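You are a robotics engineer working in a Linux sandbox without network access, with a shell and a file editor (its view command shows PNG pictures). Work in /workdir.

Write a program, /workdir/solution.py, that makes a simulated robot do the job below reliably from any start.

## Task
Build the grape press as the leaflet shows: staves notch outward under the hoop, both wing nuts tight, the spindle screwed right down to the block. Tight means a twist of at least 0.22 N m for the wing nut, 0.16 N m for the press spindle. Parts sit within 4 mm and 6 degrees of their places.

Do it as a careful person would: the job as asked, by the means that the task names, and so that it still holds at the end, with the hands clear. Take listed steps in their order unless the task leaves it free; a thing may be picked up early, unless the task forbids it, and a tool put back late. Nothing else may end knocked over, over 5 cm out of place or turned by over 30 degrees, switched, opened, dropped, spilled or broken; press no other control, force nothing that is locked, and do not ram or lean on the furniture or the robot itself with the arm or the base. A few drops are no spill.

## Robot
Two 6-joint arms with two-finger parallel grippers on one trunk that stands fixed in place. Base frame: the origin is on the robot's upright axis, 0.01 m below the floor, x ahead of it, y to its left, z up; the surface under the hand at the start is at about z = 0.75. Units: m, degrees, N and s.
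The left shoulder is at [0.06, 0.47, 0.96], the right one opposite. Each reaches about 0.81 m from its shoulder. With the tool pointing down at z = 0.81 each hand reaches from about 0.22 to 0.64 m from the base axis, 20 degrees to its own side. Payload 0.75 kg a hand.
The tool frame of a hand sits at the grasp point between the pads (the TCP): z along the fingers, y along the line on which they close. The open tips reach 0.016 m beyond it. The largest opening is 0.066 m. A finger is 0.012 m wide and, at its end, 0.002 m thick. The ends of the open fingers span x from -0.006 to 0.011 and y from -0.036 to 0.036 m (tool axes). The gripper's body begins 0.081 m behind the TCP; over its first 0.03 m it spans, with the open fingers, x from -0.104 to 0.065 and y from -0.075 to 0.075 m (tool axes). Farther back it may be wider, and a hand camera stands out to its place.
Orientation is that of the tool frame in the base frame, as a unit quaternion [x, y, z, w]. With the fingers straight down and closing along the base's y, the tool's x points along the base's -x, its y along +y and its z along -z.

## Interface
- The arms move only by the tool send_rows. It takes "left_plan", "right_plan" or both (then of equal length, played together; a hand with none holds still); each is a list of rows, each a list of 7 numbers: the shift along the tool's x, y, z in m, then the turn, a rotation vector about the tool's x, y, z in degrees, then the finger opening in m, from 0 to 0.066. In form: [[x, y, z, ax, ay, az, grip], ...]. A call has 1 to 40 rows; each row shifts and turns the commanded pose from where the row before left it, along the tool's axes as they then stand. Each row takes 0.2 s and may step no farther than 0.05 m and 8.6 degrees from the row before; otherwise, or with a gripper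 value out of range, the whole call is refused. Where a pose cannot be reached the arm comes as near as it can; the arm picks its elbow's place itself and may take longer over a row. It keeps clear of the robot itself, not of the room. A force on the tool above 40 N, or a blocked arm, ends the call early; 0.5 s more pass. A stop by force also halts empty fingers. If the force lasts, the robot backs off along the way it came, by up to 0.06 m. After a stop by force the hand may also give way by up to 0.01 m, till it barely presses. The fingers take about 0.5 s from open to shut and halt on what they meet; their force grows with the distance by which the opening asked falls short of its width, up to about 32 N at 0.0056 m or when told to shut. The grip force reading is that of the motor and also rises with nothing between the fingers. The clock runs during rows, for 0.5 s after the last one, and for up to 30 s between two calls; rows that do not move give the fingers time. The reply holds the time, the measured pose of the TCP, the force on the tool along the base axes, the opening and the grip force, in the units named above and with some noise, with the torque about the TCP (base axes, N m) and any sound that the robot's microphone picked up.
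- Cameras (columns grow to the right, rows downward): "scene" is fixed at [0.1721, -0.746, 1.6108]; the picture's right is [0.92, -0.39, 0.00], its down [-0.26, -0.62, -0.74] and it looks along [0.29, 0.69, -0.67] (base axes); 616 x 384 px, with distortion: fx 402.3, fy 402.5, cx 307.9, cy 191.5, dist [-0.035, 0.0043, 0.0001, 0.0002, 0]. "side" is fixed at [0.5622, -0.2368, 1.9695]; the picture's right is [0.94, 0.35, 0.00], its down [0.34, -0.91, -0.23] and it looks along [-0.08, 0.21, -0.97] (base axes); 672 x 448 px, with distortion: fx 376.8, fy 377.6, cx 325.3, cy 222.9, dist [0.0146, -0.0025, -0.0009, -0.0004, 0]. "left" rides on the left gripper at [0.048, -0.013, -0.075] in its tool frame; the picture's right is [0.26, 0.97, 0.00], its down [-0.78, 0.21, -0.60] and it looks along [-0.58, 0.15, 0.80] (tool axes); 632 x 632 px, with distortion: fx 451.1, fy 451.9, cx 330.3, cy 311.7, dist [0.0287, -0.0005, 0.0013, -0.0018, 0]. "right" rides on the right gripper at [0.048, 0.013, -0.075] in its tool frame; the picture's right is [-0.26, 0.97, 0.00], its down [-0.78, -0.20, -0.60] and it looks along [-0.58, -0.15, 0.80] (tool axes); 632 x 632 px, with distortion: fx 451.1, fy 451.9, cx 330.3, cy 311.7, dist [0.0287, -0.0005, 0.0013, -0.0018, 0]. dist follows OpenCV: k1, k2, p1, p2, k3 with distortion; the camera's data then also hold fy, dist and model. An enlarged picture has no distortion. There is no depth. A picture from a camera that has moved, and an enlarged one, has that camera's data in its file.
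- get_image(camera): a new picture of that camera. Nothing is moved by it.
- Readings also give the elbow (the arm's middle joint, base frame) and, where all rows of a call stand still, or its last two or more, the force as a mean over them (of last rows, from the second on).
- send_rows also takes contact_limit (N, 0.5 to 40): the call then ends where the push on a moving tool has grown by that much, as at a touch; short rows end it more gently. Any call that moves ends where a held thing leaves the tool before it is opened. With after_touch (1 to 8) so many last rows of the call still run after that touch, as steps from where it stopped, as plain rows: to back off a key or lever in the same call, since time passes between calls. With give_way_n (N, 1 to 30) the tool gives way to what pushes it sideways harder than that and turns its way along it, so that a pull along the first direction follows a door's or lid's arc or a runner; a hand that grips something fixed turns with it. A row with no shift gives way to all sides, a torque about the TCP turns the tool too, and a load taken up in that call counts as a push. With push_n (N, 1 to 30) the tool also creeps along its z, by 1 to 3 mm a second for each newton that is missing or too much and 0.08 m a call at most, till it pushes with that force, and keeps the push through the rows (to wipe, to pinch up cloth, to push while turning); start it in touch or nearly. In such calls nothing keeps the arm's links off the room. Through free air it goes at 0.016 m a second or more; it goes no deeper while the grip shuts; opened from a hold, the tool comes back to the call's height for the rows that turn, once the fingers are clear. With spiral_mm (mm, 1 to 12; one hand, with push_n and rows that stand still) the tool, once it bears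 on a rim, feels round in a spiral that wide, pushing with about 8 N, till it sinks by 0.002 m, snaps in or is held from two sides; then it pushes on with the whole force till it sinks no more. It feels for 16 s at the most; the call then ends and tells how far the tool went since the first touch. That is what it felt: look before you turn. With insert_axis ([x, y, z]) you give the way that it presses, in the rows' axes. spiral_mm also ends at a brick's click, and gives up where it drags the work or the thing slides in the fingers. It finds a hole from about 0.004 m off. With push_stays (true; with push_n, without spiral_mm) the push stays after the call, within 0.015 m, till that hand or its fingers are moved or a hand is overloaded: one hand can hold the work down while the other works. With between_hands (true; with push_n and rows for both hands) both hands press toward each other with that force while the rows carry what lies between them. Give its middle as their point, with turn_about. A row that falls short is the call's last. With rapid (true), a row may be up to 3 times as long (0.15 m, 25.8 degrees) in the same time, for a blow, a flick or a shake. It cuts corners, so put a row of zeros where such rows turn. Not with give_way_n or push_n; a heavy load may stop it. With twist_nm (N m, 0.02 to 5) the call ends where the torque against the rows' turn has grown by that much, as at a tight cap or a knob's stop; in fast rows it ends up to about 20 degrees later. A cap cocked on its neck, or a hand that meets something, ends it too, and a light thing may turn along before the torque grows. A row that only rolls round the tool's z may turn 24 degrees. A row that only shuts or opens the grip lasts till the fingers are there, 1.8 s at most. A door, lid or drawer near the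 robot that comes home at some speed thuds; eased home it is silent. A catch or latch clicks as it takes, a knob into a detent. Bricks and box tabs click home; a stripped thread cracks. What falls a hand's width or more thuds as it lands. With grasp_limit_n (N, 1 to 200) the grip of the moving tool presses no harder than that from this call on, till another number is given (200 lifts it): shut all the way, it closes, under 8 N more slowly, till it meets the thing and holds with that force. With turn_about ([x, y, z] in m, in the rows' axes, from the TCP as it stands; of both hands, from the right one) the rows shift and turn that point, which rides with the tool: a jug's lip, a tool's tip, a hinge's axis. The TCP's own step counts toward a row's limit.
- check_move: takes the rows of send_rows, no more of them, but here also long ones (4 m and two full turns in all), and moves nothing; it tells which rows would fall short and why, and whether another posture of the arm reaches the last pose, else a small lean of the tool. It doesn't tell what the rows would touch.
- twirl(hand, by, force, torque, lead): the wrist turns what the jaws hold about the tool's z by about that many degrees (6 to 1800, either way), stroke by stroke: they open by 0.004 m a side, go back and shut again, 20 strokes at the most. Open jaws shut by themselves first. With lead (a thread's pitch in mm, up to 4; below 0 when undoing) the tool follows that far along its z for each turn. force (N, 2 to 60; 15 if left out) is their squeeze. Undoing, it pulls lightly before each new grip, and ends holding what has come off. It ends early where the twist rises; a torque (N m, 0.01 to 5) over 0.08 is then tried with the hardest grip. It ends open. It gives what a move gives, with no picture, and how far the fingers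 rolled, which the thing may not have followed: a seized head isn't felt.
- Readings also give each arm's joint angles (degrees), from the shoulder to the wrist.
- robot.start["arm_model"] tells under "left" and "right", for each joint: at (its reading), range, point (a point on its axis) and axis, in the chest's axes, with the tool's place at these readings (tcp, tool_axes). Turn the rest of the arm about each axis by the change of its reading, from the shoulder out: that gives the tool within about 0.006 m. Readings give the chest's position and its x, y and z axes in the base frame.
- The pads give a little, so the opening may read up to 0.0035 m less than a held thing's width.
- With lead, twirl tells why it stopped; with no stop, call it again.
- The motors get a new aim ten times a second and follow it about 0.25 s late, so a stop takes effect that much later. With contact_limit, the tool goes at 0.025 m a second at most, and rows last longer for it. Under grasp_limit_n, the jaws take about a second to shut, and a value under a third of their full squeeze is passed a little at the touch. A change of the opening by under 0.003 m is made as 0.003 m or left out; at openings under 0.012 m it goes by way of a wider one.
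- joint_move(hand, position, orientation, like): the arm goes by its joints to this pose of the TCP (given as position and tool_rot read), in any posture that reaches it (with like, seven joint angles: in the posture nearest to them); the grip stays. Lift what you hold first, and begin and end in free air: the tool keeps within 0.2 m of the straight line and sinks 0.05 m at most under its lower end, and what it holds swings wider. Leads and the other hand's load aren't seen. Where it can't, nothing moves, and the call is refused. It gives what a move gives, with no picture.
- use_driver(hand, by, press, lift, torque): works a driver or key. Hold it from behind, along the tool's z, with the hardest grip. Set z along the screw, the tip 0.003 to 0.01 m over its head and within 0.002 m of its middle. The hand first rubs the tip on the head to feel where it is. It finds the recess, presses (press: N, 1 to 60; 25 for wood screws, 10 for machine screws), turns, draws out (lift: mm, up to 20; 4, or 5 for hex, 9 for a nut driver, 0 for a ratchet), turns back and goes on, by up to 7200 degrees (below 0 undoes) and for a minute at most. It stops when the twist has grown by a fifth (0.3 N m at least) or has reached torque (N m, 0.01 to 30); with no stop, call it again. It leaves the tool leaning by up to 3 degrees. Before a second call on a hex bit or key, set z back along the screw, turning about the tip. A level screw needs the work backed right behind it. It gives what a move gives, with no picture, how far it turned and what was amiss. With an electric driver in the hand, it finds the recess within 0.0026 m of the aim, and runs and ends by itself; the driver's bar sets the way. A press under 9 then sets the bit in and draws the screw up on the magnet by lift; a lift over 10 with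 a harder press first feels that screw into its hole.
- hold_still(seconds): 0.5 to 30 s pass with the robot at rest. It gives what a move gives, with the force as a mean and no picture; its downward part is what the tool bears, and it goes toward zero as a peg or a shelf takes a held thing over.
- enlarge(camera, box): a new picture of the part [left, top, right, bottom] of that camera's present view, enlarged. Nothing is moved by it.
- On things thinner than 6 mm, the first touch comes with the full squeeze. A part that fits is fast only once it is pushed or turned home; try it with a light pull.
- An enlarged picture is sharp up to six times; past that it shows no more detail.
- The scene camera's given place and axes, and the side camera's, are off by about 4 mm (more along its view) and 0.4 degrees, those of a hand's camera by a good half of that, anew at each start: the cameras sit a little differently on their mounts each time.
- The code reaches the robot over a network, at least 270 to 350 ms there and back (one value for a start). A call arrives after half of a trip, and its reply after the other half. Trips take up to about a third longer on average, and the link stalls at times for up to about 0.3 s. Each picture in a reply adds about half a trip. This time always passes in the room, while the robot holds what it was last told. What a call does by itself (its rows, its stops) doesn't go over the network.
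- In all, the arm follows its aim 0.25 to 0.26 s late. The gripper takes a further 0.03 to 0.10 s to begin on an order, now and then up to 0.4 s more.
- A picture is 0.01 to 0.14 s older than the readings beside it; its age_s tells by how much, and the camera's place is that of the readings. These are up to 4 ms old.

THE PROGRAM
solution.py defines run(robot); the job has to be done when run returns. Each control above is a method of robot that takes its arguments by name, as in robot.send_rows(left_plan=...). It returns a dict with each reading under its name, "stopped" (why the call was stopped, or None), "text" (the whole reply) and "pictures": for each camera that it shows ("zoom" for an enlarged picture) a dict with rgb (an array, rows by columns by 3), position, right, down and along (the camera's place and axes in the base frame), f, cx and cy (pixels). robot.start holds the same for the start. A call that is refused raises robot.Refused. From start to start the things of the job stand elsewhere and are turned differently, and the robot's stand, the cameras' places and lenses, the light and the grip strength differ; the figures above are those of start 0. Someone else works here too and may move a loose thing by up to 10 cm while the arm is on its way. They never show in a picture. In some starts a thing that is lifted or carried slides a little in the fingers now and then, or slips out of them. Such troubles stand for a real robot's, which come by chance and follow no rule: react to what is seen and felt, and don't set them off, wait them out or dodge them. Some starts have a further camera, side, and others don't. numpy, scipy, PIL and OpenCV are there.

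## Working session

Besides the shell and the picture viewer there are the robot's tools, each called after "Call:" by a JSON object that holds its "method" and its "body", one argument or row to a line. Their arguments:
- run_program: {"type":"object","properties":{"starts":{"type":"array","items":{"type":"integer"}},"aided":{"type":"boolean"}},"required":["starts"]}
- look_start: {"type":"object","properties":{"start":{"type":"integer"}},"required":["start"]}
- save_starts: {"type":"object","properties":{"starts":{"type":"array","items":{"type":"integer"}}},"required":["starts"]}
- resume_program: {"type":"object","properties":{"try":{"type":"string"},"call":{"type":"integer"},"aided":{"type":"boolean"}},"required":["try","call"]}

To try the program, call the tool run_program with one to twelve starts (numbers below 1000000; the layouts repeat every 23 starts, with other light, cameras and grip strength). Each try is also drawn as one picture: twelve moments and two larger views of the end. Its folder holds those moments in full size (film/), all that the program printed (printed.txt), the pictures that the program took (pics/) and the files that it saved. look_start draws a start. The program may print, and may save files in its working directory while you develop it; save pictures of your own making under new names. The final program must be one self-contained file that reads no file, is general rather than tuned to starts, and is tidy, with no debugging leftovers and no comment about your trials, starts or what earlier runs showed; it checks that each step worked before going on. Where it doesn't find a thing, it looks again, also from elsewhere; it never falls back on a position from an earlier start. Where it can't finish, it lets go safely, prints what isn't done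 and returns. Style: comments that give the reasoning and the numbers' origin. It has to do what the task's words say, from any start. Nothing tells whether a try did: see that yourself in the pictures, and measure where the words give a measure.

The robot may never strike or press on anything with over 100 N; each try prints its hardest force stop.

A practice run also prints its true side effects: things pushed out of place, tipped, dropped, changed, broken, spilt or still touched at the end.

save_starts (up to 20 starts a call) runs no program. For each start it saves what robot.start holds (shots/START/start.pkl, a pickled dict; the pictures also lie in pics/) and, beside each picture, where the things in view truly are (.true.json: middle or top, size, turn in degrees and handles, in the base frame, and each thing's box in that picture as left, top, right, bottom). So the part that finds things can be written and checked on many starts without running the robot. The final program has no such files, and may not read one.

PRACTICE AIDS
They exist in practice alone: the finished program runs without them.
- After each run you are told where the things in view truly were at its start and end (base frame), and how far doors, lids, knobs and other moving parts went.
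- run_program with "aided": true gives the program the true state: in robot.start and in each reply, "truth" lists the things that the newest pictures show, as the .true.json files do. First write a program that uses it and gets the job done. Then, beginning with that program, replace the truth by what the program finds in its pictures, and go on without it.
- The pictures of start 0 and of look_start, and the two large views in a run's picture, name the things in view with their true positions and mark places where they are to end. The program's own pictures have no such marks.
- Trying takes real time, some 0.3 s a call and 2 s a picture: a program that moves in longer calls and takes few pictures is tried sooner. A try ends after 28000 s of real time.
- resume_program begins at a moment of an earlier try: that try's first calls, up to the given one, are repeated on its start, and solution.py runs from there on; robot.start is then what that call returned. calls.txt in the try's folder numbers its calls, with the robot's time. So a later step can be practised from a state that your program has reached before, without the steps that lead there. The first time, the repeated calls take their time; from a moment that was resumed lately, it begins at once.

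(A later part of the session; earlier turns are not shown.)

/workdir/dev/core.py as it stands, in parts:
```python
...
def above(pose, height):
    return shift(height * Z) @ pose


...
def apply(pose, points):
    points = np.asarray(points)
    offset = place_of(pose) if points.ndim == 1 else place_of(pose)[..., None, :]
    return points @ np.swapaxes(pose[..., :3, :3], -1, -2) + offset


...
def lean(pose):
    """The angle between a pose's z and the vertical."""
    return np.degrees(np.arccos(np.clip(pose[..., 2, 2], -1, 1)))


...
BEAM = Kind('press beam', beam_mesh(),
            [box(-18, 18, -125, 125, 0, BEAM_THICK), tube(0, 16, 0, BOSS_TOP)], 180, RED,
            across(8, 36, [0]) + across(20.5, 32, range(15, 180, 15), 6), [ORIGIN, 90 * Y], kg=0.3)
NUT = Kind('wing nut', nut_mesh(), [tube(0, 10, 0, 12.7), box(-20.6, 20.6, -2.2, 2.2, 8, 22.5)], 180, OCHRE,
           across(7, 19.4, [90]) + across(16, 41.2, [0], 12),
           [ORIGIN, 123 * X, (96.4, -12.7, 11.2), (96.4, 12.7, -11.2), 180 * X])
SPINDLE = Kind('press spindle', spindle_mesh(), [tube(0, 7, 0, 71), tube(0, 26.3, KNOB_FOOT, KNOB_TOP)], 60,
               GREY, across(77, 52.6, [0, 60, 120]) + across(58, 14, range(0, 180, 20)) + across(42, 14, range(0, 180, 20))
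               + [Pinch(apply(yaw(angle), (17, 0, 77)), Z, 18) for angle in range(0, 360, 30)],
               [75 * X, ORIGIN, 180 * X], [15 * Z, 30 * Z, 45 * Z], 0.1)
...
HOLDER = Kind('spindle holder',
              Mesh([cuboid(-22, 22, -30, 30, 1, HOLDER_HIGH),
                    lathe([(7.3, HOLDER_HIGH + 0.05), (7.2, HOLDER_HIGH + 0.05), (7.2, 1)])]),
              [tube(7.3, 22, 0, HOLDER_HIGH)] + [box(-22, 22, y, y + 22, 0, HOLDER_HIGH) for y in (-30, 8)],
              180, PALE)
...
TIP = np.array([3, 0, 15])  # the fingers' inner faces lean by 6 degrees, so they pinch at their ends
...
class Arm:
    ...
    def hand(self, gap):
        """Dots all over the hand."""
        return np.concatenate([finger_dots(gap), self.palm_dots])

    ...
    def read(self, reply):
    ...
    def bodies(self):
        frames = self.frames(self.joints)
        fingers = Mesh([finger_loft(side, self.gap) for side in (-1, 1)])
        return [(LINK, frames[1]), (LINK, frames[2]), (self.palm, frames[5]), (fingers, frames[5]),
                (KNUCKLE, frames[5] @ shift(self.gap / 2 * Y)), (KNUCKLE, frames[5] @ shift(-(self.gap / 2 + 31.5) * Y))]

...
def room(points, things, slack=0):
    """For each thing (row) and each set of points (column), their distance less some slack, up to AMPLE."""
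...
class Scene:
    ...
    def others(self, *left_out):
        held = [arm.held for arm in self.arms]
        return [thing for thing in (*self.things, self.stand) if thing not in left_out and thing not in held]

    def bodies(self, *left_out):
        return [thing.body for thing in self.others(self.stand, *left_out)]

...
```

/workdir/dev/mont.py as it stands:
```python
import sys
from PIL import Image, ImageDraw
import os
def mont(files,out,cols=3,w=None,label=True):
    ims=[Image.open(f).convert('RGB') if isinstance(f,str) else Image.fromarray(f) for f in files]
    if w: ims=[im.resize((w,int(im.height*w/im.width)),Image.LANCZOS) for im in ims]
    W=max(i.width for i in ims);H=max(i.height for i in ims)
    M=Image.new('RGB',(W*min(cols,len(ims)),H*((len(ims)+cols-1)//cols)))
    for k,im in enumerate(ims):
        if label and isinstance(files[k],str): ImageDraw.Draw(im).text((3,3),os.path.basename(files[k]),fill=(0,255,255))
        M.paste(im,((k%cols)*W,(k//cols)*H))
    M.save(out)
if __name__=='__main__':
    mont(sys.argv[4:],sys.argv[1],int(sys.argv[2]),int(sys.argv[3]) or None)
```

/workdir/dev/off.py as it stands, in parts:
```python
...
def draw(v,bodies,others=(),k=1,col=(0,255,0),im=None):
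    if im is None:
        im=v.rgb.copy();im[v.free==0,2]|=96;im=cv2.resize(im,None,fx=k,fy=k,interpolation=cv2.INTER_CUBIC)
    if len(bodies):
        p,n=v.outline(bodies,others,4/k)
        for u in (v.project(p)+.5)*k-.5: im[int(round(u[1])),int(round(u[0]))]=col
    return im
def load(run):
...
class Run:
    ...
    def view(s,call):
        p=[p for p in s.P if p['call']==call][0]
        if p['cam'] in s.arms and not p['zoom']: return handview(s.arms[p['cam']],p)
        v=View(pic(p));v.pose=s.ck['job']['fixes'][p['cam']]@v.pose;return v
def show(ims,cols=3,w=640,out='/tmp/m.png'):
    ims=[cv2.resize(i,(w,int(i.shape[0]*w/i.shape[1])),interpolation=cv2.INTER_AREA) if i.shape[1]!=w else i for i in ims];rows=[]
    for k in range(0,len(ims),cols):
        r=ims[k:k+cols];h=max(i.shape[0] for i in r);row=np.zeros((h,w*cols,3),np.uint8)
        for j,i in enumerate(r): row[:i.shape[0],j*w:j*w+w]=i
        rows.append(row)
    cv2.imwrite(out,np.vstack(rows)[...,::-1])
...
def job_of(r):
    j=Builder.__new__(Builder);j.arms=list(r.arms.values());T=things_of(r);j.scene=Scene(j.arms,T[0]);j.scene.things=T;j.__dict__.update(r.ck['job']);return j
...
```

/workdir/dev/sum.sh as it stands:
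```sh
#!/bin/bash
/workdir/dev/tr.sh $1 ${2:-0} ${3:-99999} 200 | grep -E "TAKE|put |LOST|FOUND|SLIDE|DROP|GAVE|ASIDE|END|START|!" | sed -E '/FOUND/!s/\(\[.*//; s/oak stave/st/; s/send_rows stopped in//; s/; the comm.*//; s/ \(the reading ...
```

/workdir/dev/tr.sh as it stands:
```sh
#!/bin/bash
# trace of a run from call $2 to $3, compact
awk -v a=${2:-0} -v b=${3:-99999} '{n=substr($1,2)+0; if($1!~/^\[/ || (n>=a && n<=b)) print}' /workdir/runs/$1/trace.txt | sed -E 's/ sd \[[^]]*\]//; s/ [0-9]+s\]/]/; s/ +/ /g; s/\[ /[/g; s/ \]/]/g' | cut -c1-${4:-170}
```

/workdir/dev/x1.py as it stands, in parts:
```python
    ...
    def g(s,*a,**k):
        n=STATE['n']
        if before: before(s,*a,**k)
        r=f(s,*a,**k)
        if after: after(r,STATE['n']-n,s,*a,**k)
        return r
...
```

Call:
{"method": "run_program", "body": {
  "starts": [69,70,71,72,73,74,75],
  "aided": true
}}

```text
start 69: the program ran to its end; ended at 2516 s after 1184 calls; force stops 1, the hardest at 40 N; side effects: none; picture: runs/062_start69/film.png
truly, at the start (base frame, m): oak stave middle [0.621, 0.494, 0.795], turned -146.0 degrees; oak stave middle [0.477, 0.391, 0.795], turned 177.0 degrees; oak stave middle [0.474, 0.326, 0.795], turned 177.0 degrees; oak stave middle [0.386, 0.227, 0.795], turned 55.0 degrees; oak stave middle [0.746, 0.49, 0.795], turned 73.0 degrees; oak stave middle [0.567, 0.386, 0.795], turned 177.0 degrees; oak stave middle [0.563, 0.321, 0.795], turned 177.0 degrees; oak stave middle [0.668, 0.208, 0.795], turned 56.0 degrees; iron hoop middle [0.693, 0.353, 0.755], turned -82.0 degrees; pressing plate middle [0.325, -0.058, 0.768], turned -65.0 degrees; pressing block middle [0.529, -0.184, 0.79], turned -65.0 degrees; press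 beam middle [0.641, -0.332, 0.759], turned -85.0 degrees; wing nut middle [0.303, -0.242, 0.759], turned 141.0 degrees; wing nut middle [0.401, -0.303, 0.759], turned 139.0 degrees; press spindle middle [0.505, -0.289, 0.765], turned -140.0 degrees
truly, at the end (base frame, m): oak stave middle [0.468, 0.086, 0.832], turned 132.0 degrees; oak stave middle [0.545, 0.083, 0.831], turned 42.0 degrees; oak stave middle [0.559, 0.043, 0.831], turned -3.0 degrees; oak stave middle [0.541, 0.005, 0.831], turned -49.0 degrees; oak stave middle [0.449, 0.049, 0.831], turned 177.0 degrees; oak stave middle [0.507, 0.101, 0.831], turned 87.0 degrees; oak stave middle [0.501, -0.008, 0.831], turned -93.0 degrees; oak stave middle [0.463, 0.01, 0.831], turned -138.0 degrees; iron hoop middle [0.505, 0.046, 0.872], turned -93.0 degrees; pressing plate middle [0.503, 0.048, 0.822], turned -61.0 degrees; pressing block middle [0.503, 0.048, 0.856], turned -111.0 degrees; press beam middle [0.505, 0.047, 0.924], turned -93.0 degrees; wing nut middle [0.509, 0.151, 0.94], turned 15.0 degrees; wing nut middle [0.498, -0.058, 0.94], turned -107.0 degrees; press spindle middle [0.505, 0.047, 0.941], turned -93.0 degrees
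The press is built.

start 70: the program ran to its end; ended at 2819 s after 1249 calls; force stops 0; side effects: none; picture: runs/062_start70/film.png
truly, at the start (base frame, m): oak stave middle [0.326, 0.436, 0.796], turned -163.0 degrees; oak stave middle [0.276, 0.226, 0.796], turned -103.0 degrees; oak stave middle [0.365, 0.233, 0.796], turned 142.0 degrees; oak stave middle [0.452, 0.187, 0.796], turned -168.0 degrees; oak stave middle [0.461, 0.479, 0.796], turned -45.0 degrees; oak stave middle [0.571, 0.313, 0.796], turned -179.0 degrees; oak stave middle [0.572, 0.248, 0.796], turned -179.0 degrees; oak stave middle [0.573, 0.183, 0.796], turned -179.0 degrees; iron hoop middle [0.707, 0.293, 0.755], turned -30.0 degrees; pressing plate middle [0.462, -0.225, 0.769], turned 104.0 degrees; pressing block middle [0.626, -0.189, 0.791], turned -120.0 degrees; press beam middle [0.709, -0.31, 0.759], turned 92.0 degrees; wing nut middle [0.555, -0.256, 0.76], turned 44.0 degrees; wing nut middle [0.404, -0.383, 0.76], turned -72.0 degrees; press spindle middle [0.563, -0.331, 0.766], turned 27.0 degrees
truly, at the end (base frame, m): oak stave middle [0.531, 0.025, 0.832], turned 91.0 degrees; oak stave middle [0.571, -0.068, 0.832], turned -45.0 degrees; oak stave middle [0.587, -0.029, 0.832], turned 3.0 degrees; oak stave middle [0.494, -0.068, 0.832], turned -134.0 degrees; oak stave middle [0.57, 0.01, 0.832], turned 44.0 degrees; oak stave middle [0.533, -0.084, 0.832], turned -89.0 degrees; oak stave middle [0.477, -0.031, 0.832], turned -179.0 degrees; oak stave middle [0.492, 0.009, 0.832], turned 136.0 degrees; iron hoop middle [0.533, -0.029, 0.872], turned -90.0 degrees; pressing plate middle [0.532, -0.028, 0.823], turned -29.0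 degrees; pressing block middle [0.532, -0.028, 0.857], turned -131.0 degrees; press beam middle [0.533, -0.029, 0.924], turned 91.0 degrees; wing nut middle [0.53, 0.075, 0.941], turned -15.0 degrees; wing nut middle [0.533, -0.135, 0.941], turned -102.0 degrees; press spindle middle [0.533, -0.029, 0.941], turned -38.0 degrees
lost press spindle 843
The press is built.

start 71: the program ran to its end; ended at 3094 s after 1509 calls; force stops 1, the hardest at 40 N; side effects: none; picture: runs/062_start71/film.png
truly, at the start (base frame, m): oak stave middle [0.515, 0.287, 0.797], turned -28.0 degrees; oak stave middle [0.347, 0.28, 0.797], turned -132.0 degrees; oak stave middle [0.386, 0.158, 0.797], turned -136.0 degrees; oak stave middle [0.378, 0.058, 0.797], turned 10.0 degrees; oak stave middle [0.508, 0.395, 0.797], turned 32.0 degrees; oak stave middle [0.627, 0.202, 0.797], turned 173.0 degrees; oak stave middle [0.619, 0.138, 0.797], turned 173.0 degrees; oak stave middle [0.612, 0.073, 0.797], turned 173.0 degrees; iron hoop middle [0.75, 0.184, 0.757], turned -9.0 degrees; pressing plate middle [0.534, -0.617, 0.77], turned -76.0 degrees; pressing block middle [0.685, -0.336, 0.792], turned 119.0 degrees; press beam middle [0.766, -0.444, 0.761], turned -173.0 degrees; wing nut middle [0.446, -0.361, 0.761], turned -158.0 degrees; wing nut middle [0.405, -0.468, 0.761], turned -60.0 degrees; press spindle middle [0.522, -0.45, 0.767], turned -178.0 degrees
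truly, at the end (base frame, m): oak stave middle [0.576, -0.176, 0.833], turned -52.0 degrees; oak stave middle [0.536, -0.187, 0.833], turned -97.0 degrees; oak stave middle [0.488, -0.126, 0.833], turned 173.0 degrees; oak stave middle [0.585, -0.098, 0.833], turned 39.0 degrees; oak stave middle [0.596, -0.139, 0.833], turned -7.0 degrees; oak stave middle [0.548, -0.078, 0.833], turned 83.0 degrees; oak stave middle [0.499, -0.166, 0.833], turned -141.0 degrees; oak stave middle [0.509, -0.09, 0.833], turned 128.0 degrees; iron hoop middle [0.544, -0.133, 0.874], turned -97.0 degrees; pressing plate middle [0.542, -0.133, 0.824], turned -5.0 degrees; pressing block middle [0.542, -0.132, 0.858], turned 46.0 degrees; press beam middle [0.543, -0.132, 0.926], turned -97.0 degrees; wing nut middle [0.554, -0.028, 0.942], turned 52.0 degrees; wing nut middle [0.53, -0.237, 0.942], turned 23.0 degrees; press spindle middle [0.543, -0.132, 0.942], turned -96.0 degrees
lost pressing plate 137
lost oak stave 642
lost pressing block 785
lost wing nut 1092
The press is built.

start 72: the program ran to its end; ended at 3301 s after 1469 calls; force stops 7, the hardest at 52 N; side effects: none; picture: runs/062_start72/film.png
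truly, at the start (base frame, m): oak stave middle [0.421, 0.234, 0.779], turned -146.0 degrees; oak stave middle [0.291, 0.131, 0.779], turned -106.0 degrees; oak stave middle [0.393, 0.153, 0.779], turned 96.0 degrees; oak stave middle [0.449, 0.016, 0.779], turned 176.0 degrees; oak stave middle [0.566, 0.285, 0.779], turned -111.0 degrees; oak stave middle [0.548, 0.139, 0.779], turned 176.0 degrees; oak stave middle [0.544, 0.074, 0.779], turned 176.0 degrees; oak stave middle [0.539, 0.009, 0.779], turned 176.0 degrees; iron hoop middle [0.709, 0.103, 0.738], turned -13.0 degrees; pressing plate middle [0.617, -0.289, 0.752], turned 66.0 degrees; pressing block middle [0.591, -0.405, 0.774], turned 92.0 degrees; press beam middle [0.682, -0.607, 0.742], turned -106.0 degrees; wing nut middle [0.352, -0.369, 0.743], turned -50.0 degrees; wing nut middle [0.275, -0.654, 0.743], turned -12.0 degrees; press spindle middle [0.545, -0.56, 0.748], turned 86.0 degrees
truly, at the end (base frame, m): oak stave middle [0.443, -0.157, 0.815], turned 130.0 degrees; oak stave middle [0.515, -0.241, 0.815], turned -48.0 degrees; oak stave middle [0.521, -0.163, 0.815], turned 41.0 degrees; oak stave middle [0.424, -0.195, 0.815], turned 176.0 degrees; oak stave middle [0.483, -0.144, 0.815], turned 86.0 degrees; oak stave middle [0.534, -0.203, 0.815], turned -5.0 degrees; oak stave middle [0.437, -0.235, 0.815], turned -139.0 degrees; oak stave middle [0.475, -0.254, 0.815], turned -94.0 degrees; iron hoop middle [0.48, -0.199, 0.855], turned -94.0 degrees; pressing plate middle [0.479, -0.199, 0.806], turned 92.0 degrees; pressing block middle [0.479, -0.198, 0.84], turned 103.0 degrees; press beam middle [0.48, -0.199, 0.907], turned -94.0 degrees; wing nut middle [0.471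, -0.304, 0.924], turned 142.0 degrees; wing nut middle [0.486, -0.095, 0.924], turned -117.0 degrees; press spindle middle [0.48, -0.199, 0.924], turned -74.0 degrees
lost oak stave 281
lost oak stave 309
lost oak stave 725
lost oak stave 745
The press is built.

start 73: the program ran to its end; ended at 3870 s after 1955 calls; force stops 2, the hardest at 44 N; side effects: none; picture: runs/062_start73/film.png
truly, at the start (base frame, m): oak stave middle [0.393, 0.49, 0.794], turned -125.0 degrees; oak stave middle [0.264, 0.288, 0.794], turned -38.0 degrees; oak stave middle [0.395, 0.267, 0.794], turned 4.0 degrees; oak stave middle [0.344, 0.152, 0.794], turned 119.0 degrees; oak stave middle [0.515, 0.506, 0.794], turned -103.0 degrees; oak stave middle [0.558, 0.343, 0.794], turned 177.0 degrees; oak stave middle [0.555, 0.278, 0.794], turned 177.0 degrees; oak stave middle [0.589, 0.186, 0.794], turned -74.0 degrees; iron hoop middle [0.682, 0.32, 0.753], turned -4.0 degrees; pressing plate middle [0.356, -0.467, 0.767], turned 170.0 degrees; pressing block middle [0.529, -0.178, 0.789], turned -175.0 degrees; press beam middle [0.702, -0.369, 0.757], turned -37.0 degrees; wing nut middle [0.357, -0.203, 0.758], turned 14.0 degrees; wing nut middle [0.457, -0.419, 0.758], turned -139.0 degrees; press spindle middle [0.484, -0.275, 0.764], turned -138.0 degrees
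truly, at the end (base frame, m): oak stave middle [0.456, -0.034, 0.83], turned -138.0 degrees; oak stave middle [0.499, 0.056, 0.83], turned 88.0 degrees; oak stave middle [0.534, -0.037, 0.83], turned -48.0 degrees; oak stave middle [0.537, 0.04, 0.83], turned 41.0 degrees; oak stave middle [0.46, 0.043, 0.83], turned 132.0 degrees; oak stave middle [0.495, -0.052, 0.83], turned -93.0 degrees; oak stave middle [0.442, 0.006, 0.83], turned 177.0 degrees; oak stave middle [0.552, 0.0, 0.83], turned -3.0 degrees; iron hoop middle [0.498, 0.003, 0.871], turned -94.0 degrees; pressing plate middle [0.499, 0.005, 0.821], turned 99.0 degrees; pressing block middle [0.499, 0.005, 0.855], turned 133.0 degrees; press beam middle [0.498, 0.004, 0.922], turned 87.0 degrees; wing nut middle [0.502, 0.108, 0.939], turned 158.0 degrees; wing nut middle [0.492, -0.102, 0.939], turned -83.0 degrees; press spindle middle [0.498, 0.004, 0.939], turned -92.0 degrees
no side camera
lost pressing plate 142
lost oak stave 234
lost oak stave 278
lost oak stave 330
lost oak stave 746
lost oak stave 1140
lost oak stave 1192
lost iron hoop 1272
The press is built.

start 74: the program ran to its end; ended at 2781 s after 1254 calls; force stops 7, the hardest at 40 N; side effects: none; picture: runs/062_start74/film.png
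truly, at the start (base frame, m): oak stave middle [0.367, 0.458, 0.791], turned -58.0 degrees; oak stave middle [0.38, 0.334, 0.791], turned -149.0 degrees; oak stave middle [0.415, 0.368, 0.791], turned -174.0 degrees; oak stave middle [0.443, 0.25, 0.791], turned -3.0 degrees; oak stave middle [0.55, 0.543, 0.791], turned -33.0 degrees; oak stave middle [0.498, 0.443, 0.791], turned -174.0 degrees; oak stave middle [0.505, 0.378, 0.791], turned -174.0 degrees; oak stave middle [0.512, 0.314, 0.791], turned -174.0 degrees; iron hoop middle [0.604, 0.369, 0.75], turned 4.0 degrees; pressing plate middle [0.367, -0.197, 0.764], turned -122.0 degrees; pressing block middle [0.471, -0.127, 0.786], turned 112.0 degrees; press beam middle [0.718, -0.266, 0.754], turned 102.0 degrees; wing nut middle [0.501, -0.259, 0.755], turned 79.0 degrees; wing nut middle [0.405, -0.368, 0.755], turned -159.0 degrees; press spindle middle [0.606, -0.197, 0.761], turned 149.0 degrees
truly, at the end (base frame, m): oak stave middle [0.534, 0.063, 0.827], turned -40.0 degrees; oak stave middle [0.438, 0.091, 0.827], turned -173.0 degrees; oak stave middle [0.41, 0.423, 0.761], turned -174.0 degrees; oak stave middle [0.485, 0.152, 0.827], turned 97.0 degrees; oak stave middle [0.498, 0.043, 0.827], turned -83.0 degrees; oak stave middle [0.546, 0.103, 0.827], turned 6.0 degrees; oak stave middle [0.448, 0.132, 0.827], turned 142.0 degrees; oak stave middle [0.525, 0.141, 0.827], turned 53.0 degrees; iron hoop middle [0.493, 0.098, 0.868], turned 97.0 degrees; pressing plate middle [0.491, 0.099, 0.818], turned -53.0 degrees; pressing block middle [0.491, 0.099, 0.852], turned 37.0 degrees; press beam middle [0.492, 0.097, 0.919], turned 96.0 degrees; wing nut middle [0.503, -0.007, 0.936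], turned 58.0 degrees; wing nut middle [0.479, 0.202, 0.936], turned -152.0 degrees; press spindle middle [0.492, 0.097, 0.936], turned -98.0 degrees
lost oak stave 365
gave up 429 dev: not found on the table
lost press spindle 516
The press is built.

start 75: the program ran to its end; ended at 1847 s after 878 calls; force stops 12, the hardest at 46 N; side effects: none; picture: runs/062_start75/film.png
truly, at the start (base frame, m): oak stave middle [0.565, 0.461, 0.793], turned 142.0 degrees; oak stave middle [0.534, 0.35, 0.793], turned 173.0 degrees; oak stave middle [0.46, 0.227, 0.793], turned -103.0 degrees; oak stave middle [0.36, 0.279, 0.793], turned -77.0 degrees; oak stave middle [0.696, 0.428, 0.793], turned 88.0 degrees; oak stave middle [0.623, 0.339, 0.793], turned 173.0 degrees; oak stave middle [0.615, 0.275, 0.793], turned 173.0 degrees; oak stave middle [0.607, 0.21, 0.793], turned 173.0 degrees; iron hoop middle [0.731, 0.258, 0.752], turned -22.0 degrees; pressing plate middle [0.478, -0.26, 0.766], turned 88.0 degrees; pressing block middle [0.395, -0.146, 0.788], turned 119.0 degrees; press beam middle [0.408, -0.508, 0.756], turned 153.0 degrees; wing nut middle [0.504, -0.182, 0.757], turned -22.0 degrees; wing nut middle [0.365, -0.237, 0.757], turned 8.0 degrees; press spindle middle [0.585, -0.308, 0.763], turned -74.0 degrees
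truly, at the end (base frame, m): oak stave middle [0.592, -0.002, 0.829], turned -6.0 degrees; oak stave middle [0.581, 0.038, 0.829], turned 38.0 degrees; oak stave middle [0.532, -0.049, 0.829], turned -97.0 degrees; oak stave middle [0.571, -0.039, 0.829], turned -52.0 degrees; oak stave middle [0.544, 0.059, 0.829], turned 84.0 degrees; oak stave middle [0.483, 0.012, 0.829], turned 173.0 degrees; oak stave middle [0.495, -0.029, 0.829], turned -142.0 degrees; oak stave middle [0.504, 0.048, 0.829], turned 128.0 degrees; iron hoop middle [0.537, 0.005, 0.87], turned -98.0 degrees; pressing plate middle [0.539, 0.007, 0.82], turned -14.0 degrees; pressing block middle [0.539, 0.007, 0.854], turned 55.0 degrees; press beam middle [0.537, 0.004, 0.921], turned -97.0 degrees; wing nut middle [0.504, -0.182, 0.757], turned -22.0 degrees; wing nut middle [0.365, -0.237, 0.757], turned 8.0 degrees; press spindle middle [0.537, 0.004, 0.938], turned -102.0 degrees
no side camera
lost pressing plate 91
gave up 644 the right arm keeps being stopped (stopped in row 23 (right hand): the force on the tool passed its limit at 40 N (the readings are from after the stop); the commanded pose is now the measured one)
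gave up 655 the right arm keeps being stopped (stopped in row 22 (right hand): the force on the tool passed its limit at 40 N (the readings are from after the stop); the commanded pose is now the measured one)
The press is built.
```

```bash
cd /workdir; dev/tr.sh 062_start75 632 646 150; cat > dev/t1.py <<'E'
from off import *
L=pickle.load(open('/workdir/runs/062_start75/log.pkl','rb'))
for n,k,q,i in L:
    if 630<=i<=646 and n=='send_rows':
        h='left' if 'left_plan' in k else 'right';print(i,h,len(k[h+'_plan']),q[h+'_position'],np.delete(q[h+'_joint angles'],2),q[h+'_contact_force'],(q['stopped'] or '')[:18])
E
dev/py t1.py; dev/sum.sh 062_start74 340 440
```

```text
[632] grip 46.2 gap 46.7
[635] LEFT [1. 1.6 165. 0.3 179.9]
[635] CKPT press beam real 1307 cpu 188
[638] inspected wing nut [-10.9 -189.5 0.5 0.1 164.8]
[638] TAKE wing nut right 19.4 swivel 0 [0. 0. 7.] tilt 30 cost 2.3 final True at [-10.9 -189.5 0.5 0.1 164.8] ([0.504, -0.182, 0.757], -22.0, 0, [0.7
[639] ! send_rows stopped in row 26 (right hand): the force on the tool passed its limit at 40 N (the readings are from after the stop); the commanded
[640] ! send_rows stopped in row 23 (right hand): the force on the tool passed its limit at 44 N (the readings are from after the stop); the commanded
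[641] ! send_rows stopped in row 23 (right hand): the force on the tool passed its limit at 40 N (the readings are from after the stop); the commanded
[642] ! send_rows stopped in row 23 (right hand): the force on the tool passed its limit at 43 N (the readings are from after the stop); the commanded
[643] ! send_rows stopped in row 23 (right hand): the force on the tool passed its limit at 46 N (the readings are from after the stop); the commanded
[644] ! send_rows stopped in row 23 (right hand): the force on the tool passed its limit at 40 N (the readings are from after the stop); the commanded
[644] GAVE UP the right arm keeps being stopped (stopped in row 23 (right hand): the force on the tool passed its limit at 40 N (the readings are from
[644] CKPT gave up real 1336 cpu 189
631 right 2 [0.5444, -0.0085, 0.9473] [ 39.8  40.6  60.8  21.2  37.4 -21.6] [-17.3, -13.3, -1.2] 
632 right 2 [0.5464, -0.0086, 0.9487] [ 39.9  40.6  60.6  20.6  37.1 -20.9] [-13.1, -13.1, -1.6] 
633 right 5 [0.5474, -0.0069, 0.9993] [ 39.8  39.3  53.6  17.9  44.7 -17.5] [0.1, -0.8, -8.7] 
636 right 25 [0.4825, -0.1895, 0.8023] [ 41.4  34.   96.3 -34.6  37.3  80.3] [1.5, 2.3, 4.8] 
639 right 26 [0.5073, -0.1782, 0.8427] [ 41.7  34.9  85.7 -32.2  48.5  90.5] [-1.3, -0.2, 0.2] stopped in row 26 
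640 right 23 [0.5086, -0.1808, 0.8439] [ 41.7  34.8  86.  -33.3  48.5  90.8] [-3.7, -2.5, 0.2] stopped in row 23 
641 right 23 [0.5093, -0.1773, 0.8422] [ 42.   35.   86.1 -34.1  47.6  92. ] [-2.5, -0.2, -0.7] stopped in row 23 
642 right 23 [0.5094, -0.181, 0.8435] [ 41.5  34.7  86.1 -33.   48.2  91. ] [-2.0, -1.0, 2.9] stopped in row 23 
643 right 23 [0.5079, -0.1808, 0.843] [ 41.5  34.7  86.1 -32.6  48.3  91. ] [-3.4, -2.5, 4.1] stopped in row 23 
644 right 23 [0.5075, -0.1832, 0.8442] [ 41.4  34.5  86.2 -32.3  48.8  89.8] [-3.0, -2.7, -0.4] stopped in row 23 
645 right 27 [0.296, -0.5795, 1.1744] [-24.  -34.4 103.7  -1.2  80.7   1.1] [9.0, -1.4, 8.1] 
 >23
[356] st left 8.0 swivel 0 [-3. 6. 88.5] tilt 30 cost 0.3 final True at [-45.1 275.9 -0.8 0.4 179.6] 
[365] !  row 5 (left hand): the held thing left the tool
[365] LOST st [-45.5 275.7 42.6 0.6 179.8] ['fetch', 'take', 'travel', 'follow', 'send']
[429] GAVE UP dev: not found on the table
[435] st left 13.6 swivel 0 [-0.4 0. 73.] tilt 30 cost 0.3 final True at [45. 277.9 -0.9 0.2 179.1] 
```

```bash
cd /workdir; cat > dev/t1.py <<'E'
from off import *
r=Run('062_start75',635);j=job_of(r);a=r.arms['right'];sc=j.scene
for t in sc.things: 
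    if t.kind in (SPINDLE,HOLDER,NUT,BEAM): print(t.kind.name,apply(inv(r.base),t.middle),lean(t.pose))
for c in 636,639,643:
    a.read([q for n,k,q,i in r.L if i==c][0]);a.held=None
    h=a.hand(33.4)
    for dz in 0,-10,-20,-40:
        P=apply(above(a.tool,dz),h);g=room(P[:,None],sc.others());i,k=np.unravel_index(g.argmin(),g.shape)
        print(c,dz,apply(inv(r.base)@a.tool,TIP).round(),sc.others()[i].kind.name,g.min().round(1),h[k].round())
show([draw(r.view(637),sc.bodies()),draw(r.view(638),sc.bodies()+a.bodies()*0)],2,700)
E
dev/py t1.py
```

```text
press beam [  1.06   1.6  176.02] 0.3132972767795876
spindle holder [  55.64 -345.28   13.34] 0.1434661687203339
wing nut [ -10.67 -189.28   10.76] 0.04245450605425233
wing nut [-142.82 -260.89   11.24] 0.025856896703477537
press spindle [  84.73 -305.87   16.44] 74.82780946573196
636 0 [ -31. -183.   48.] press base 25.0 [-8. 18.  1.]
636 -10 [ -31. -183.   48.] wing nut 18.5 [  8. -17.  17.]
636 -20 [ -31. -183.   48.] wing nut 14.0 [  1. -17.  16.]
636 -40 [ -31. -183.   48.] wing nut 9.2 [ -2. -17.  16.]
639 0 [  -5. -170.   90.] press beam 2.4 [-17.  75. -75.]
639 -10 [  -5. -170.   90.] press beam -0.0 [-17.  75. -75.]
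639 -20 [  -5. -170.   90.] press beam 1.1 [-22.  56. -75.]
639 -40 [  -5. -170.   90.] press base 10.4 [-17.  75. -75.]
643 0 [  -4. -173.   90.] press beam 2.8 [-17.  75. -75.]
643 -10 [  -4. -173.   90.] press beam -1.0 [-17.  75. -75.]
643 -20 [  -4. -173.   90.] press beam 0.4 [-22.  56. -75.]
643 -40 [  -4. -173.   90.] press base 8.6 [-17.  75. -75.]
```

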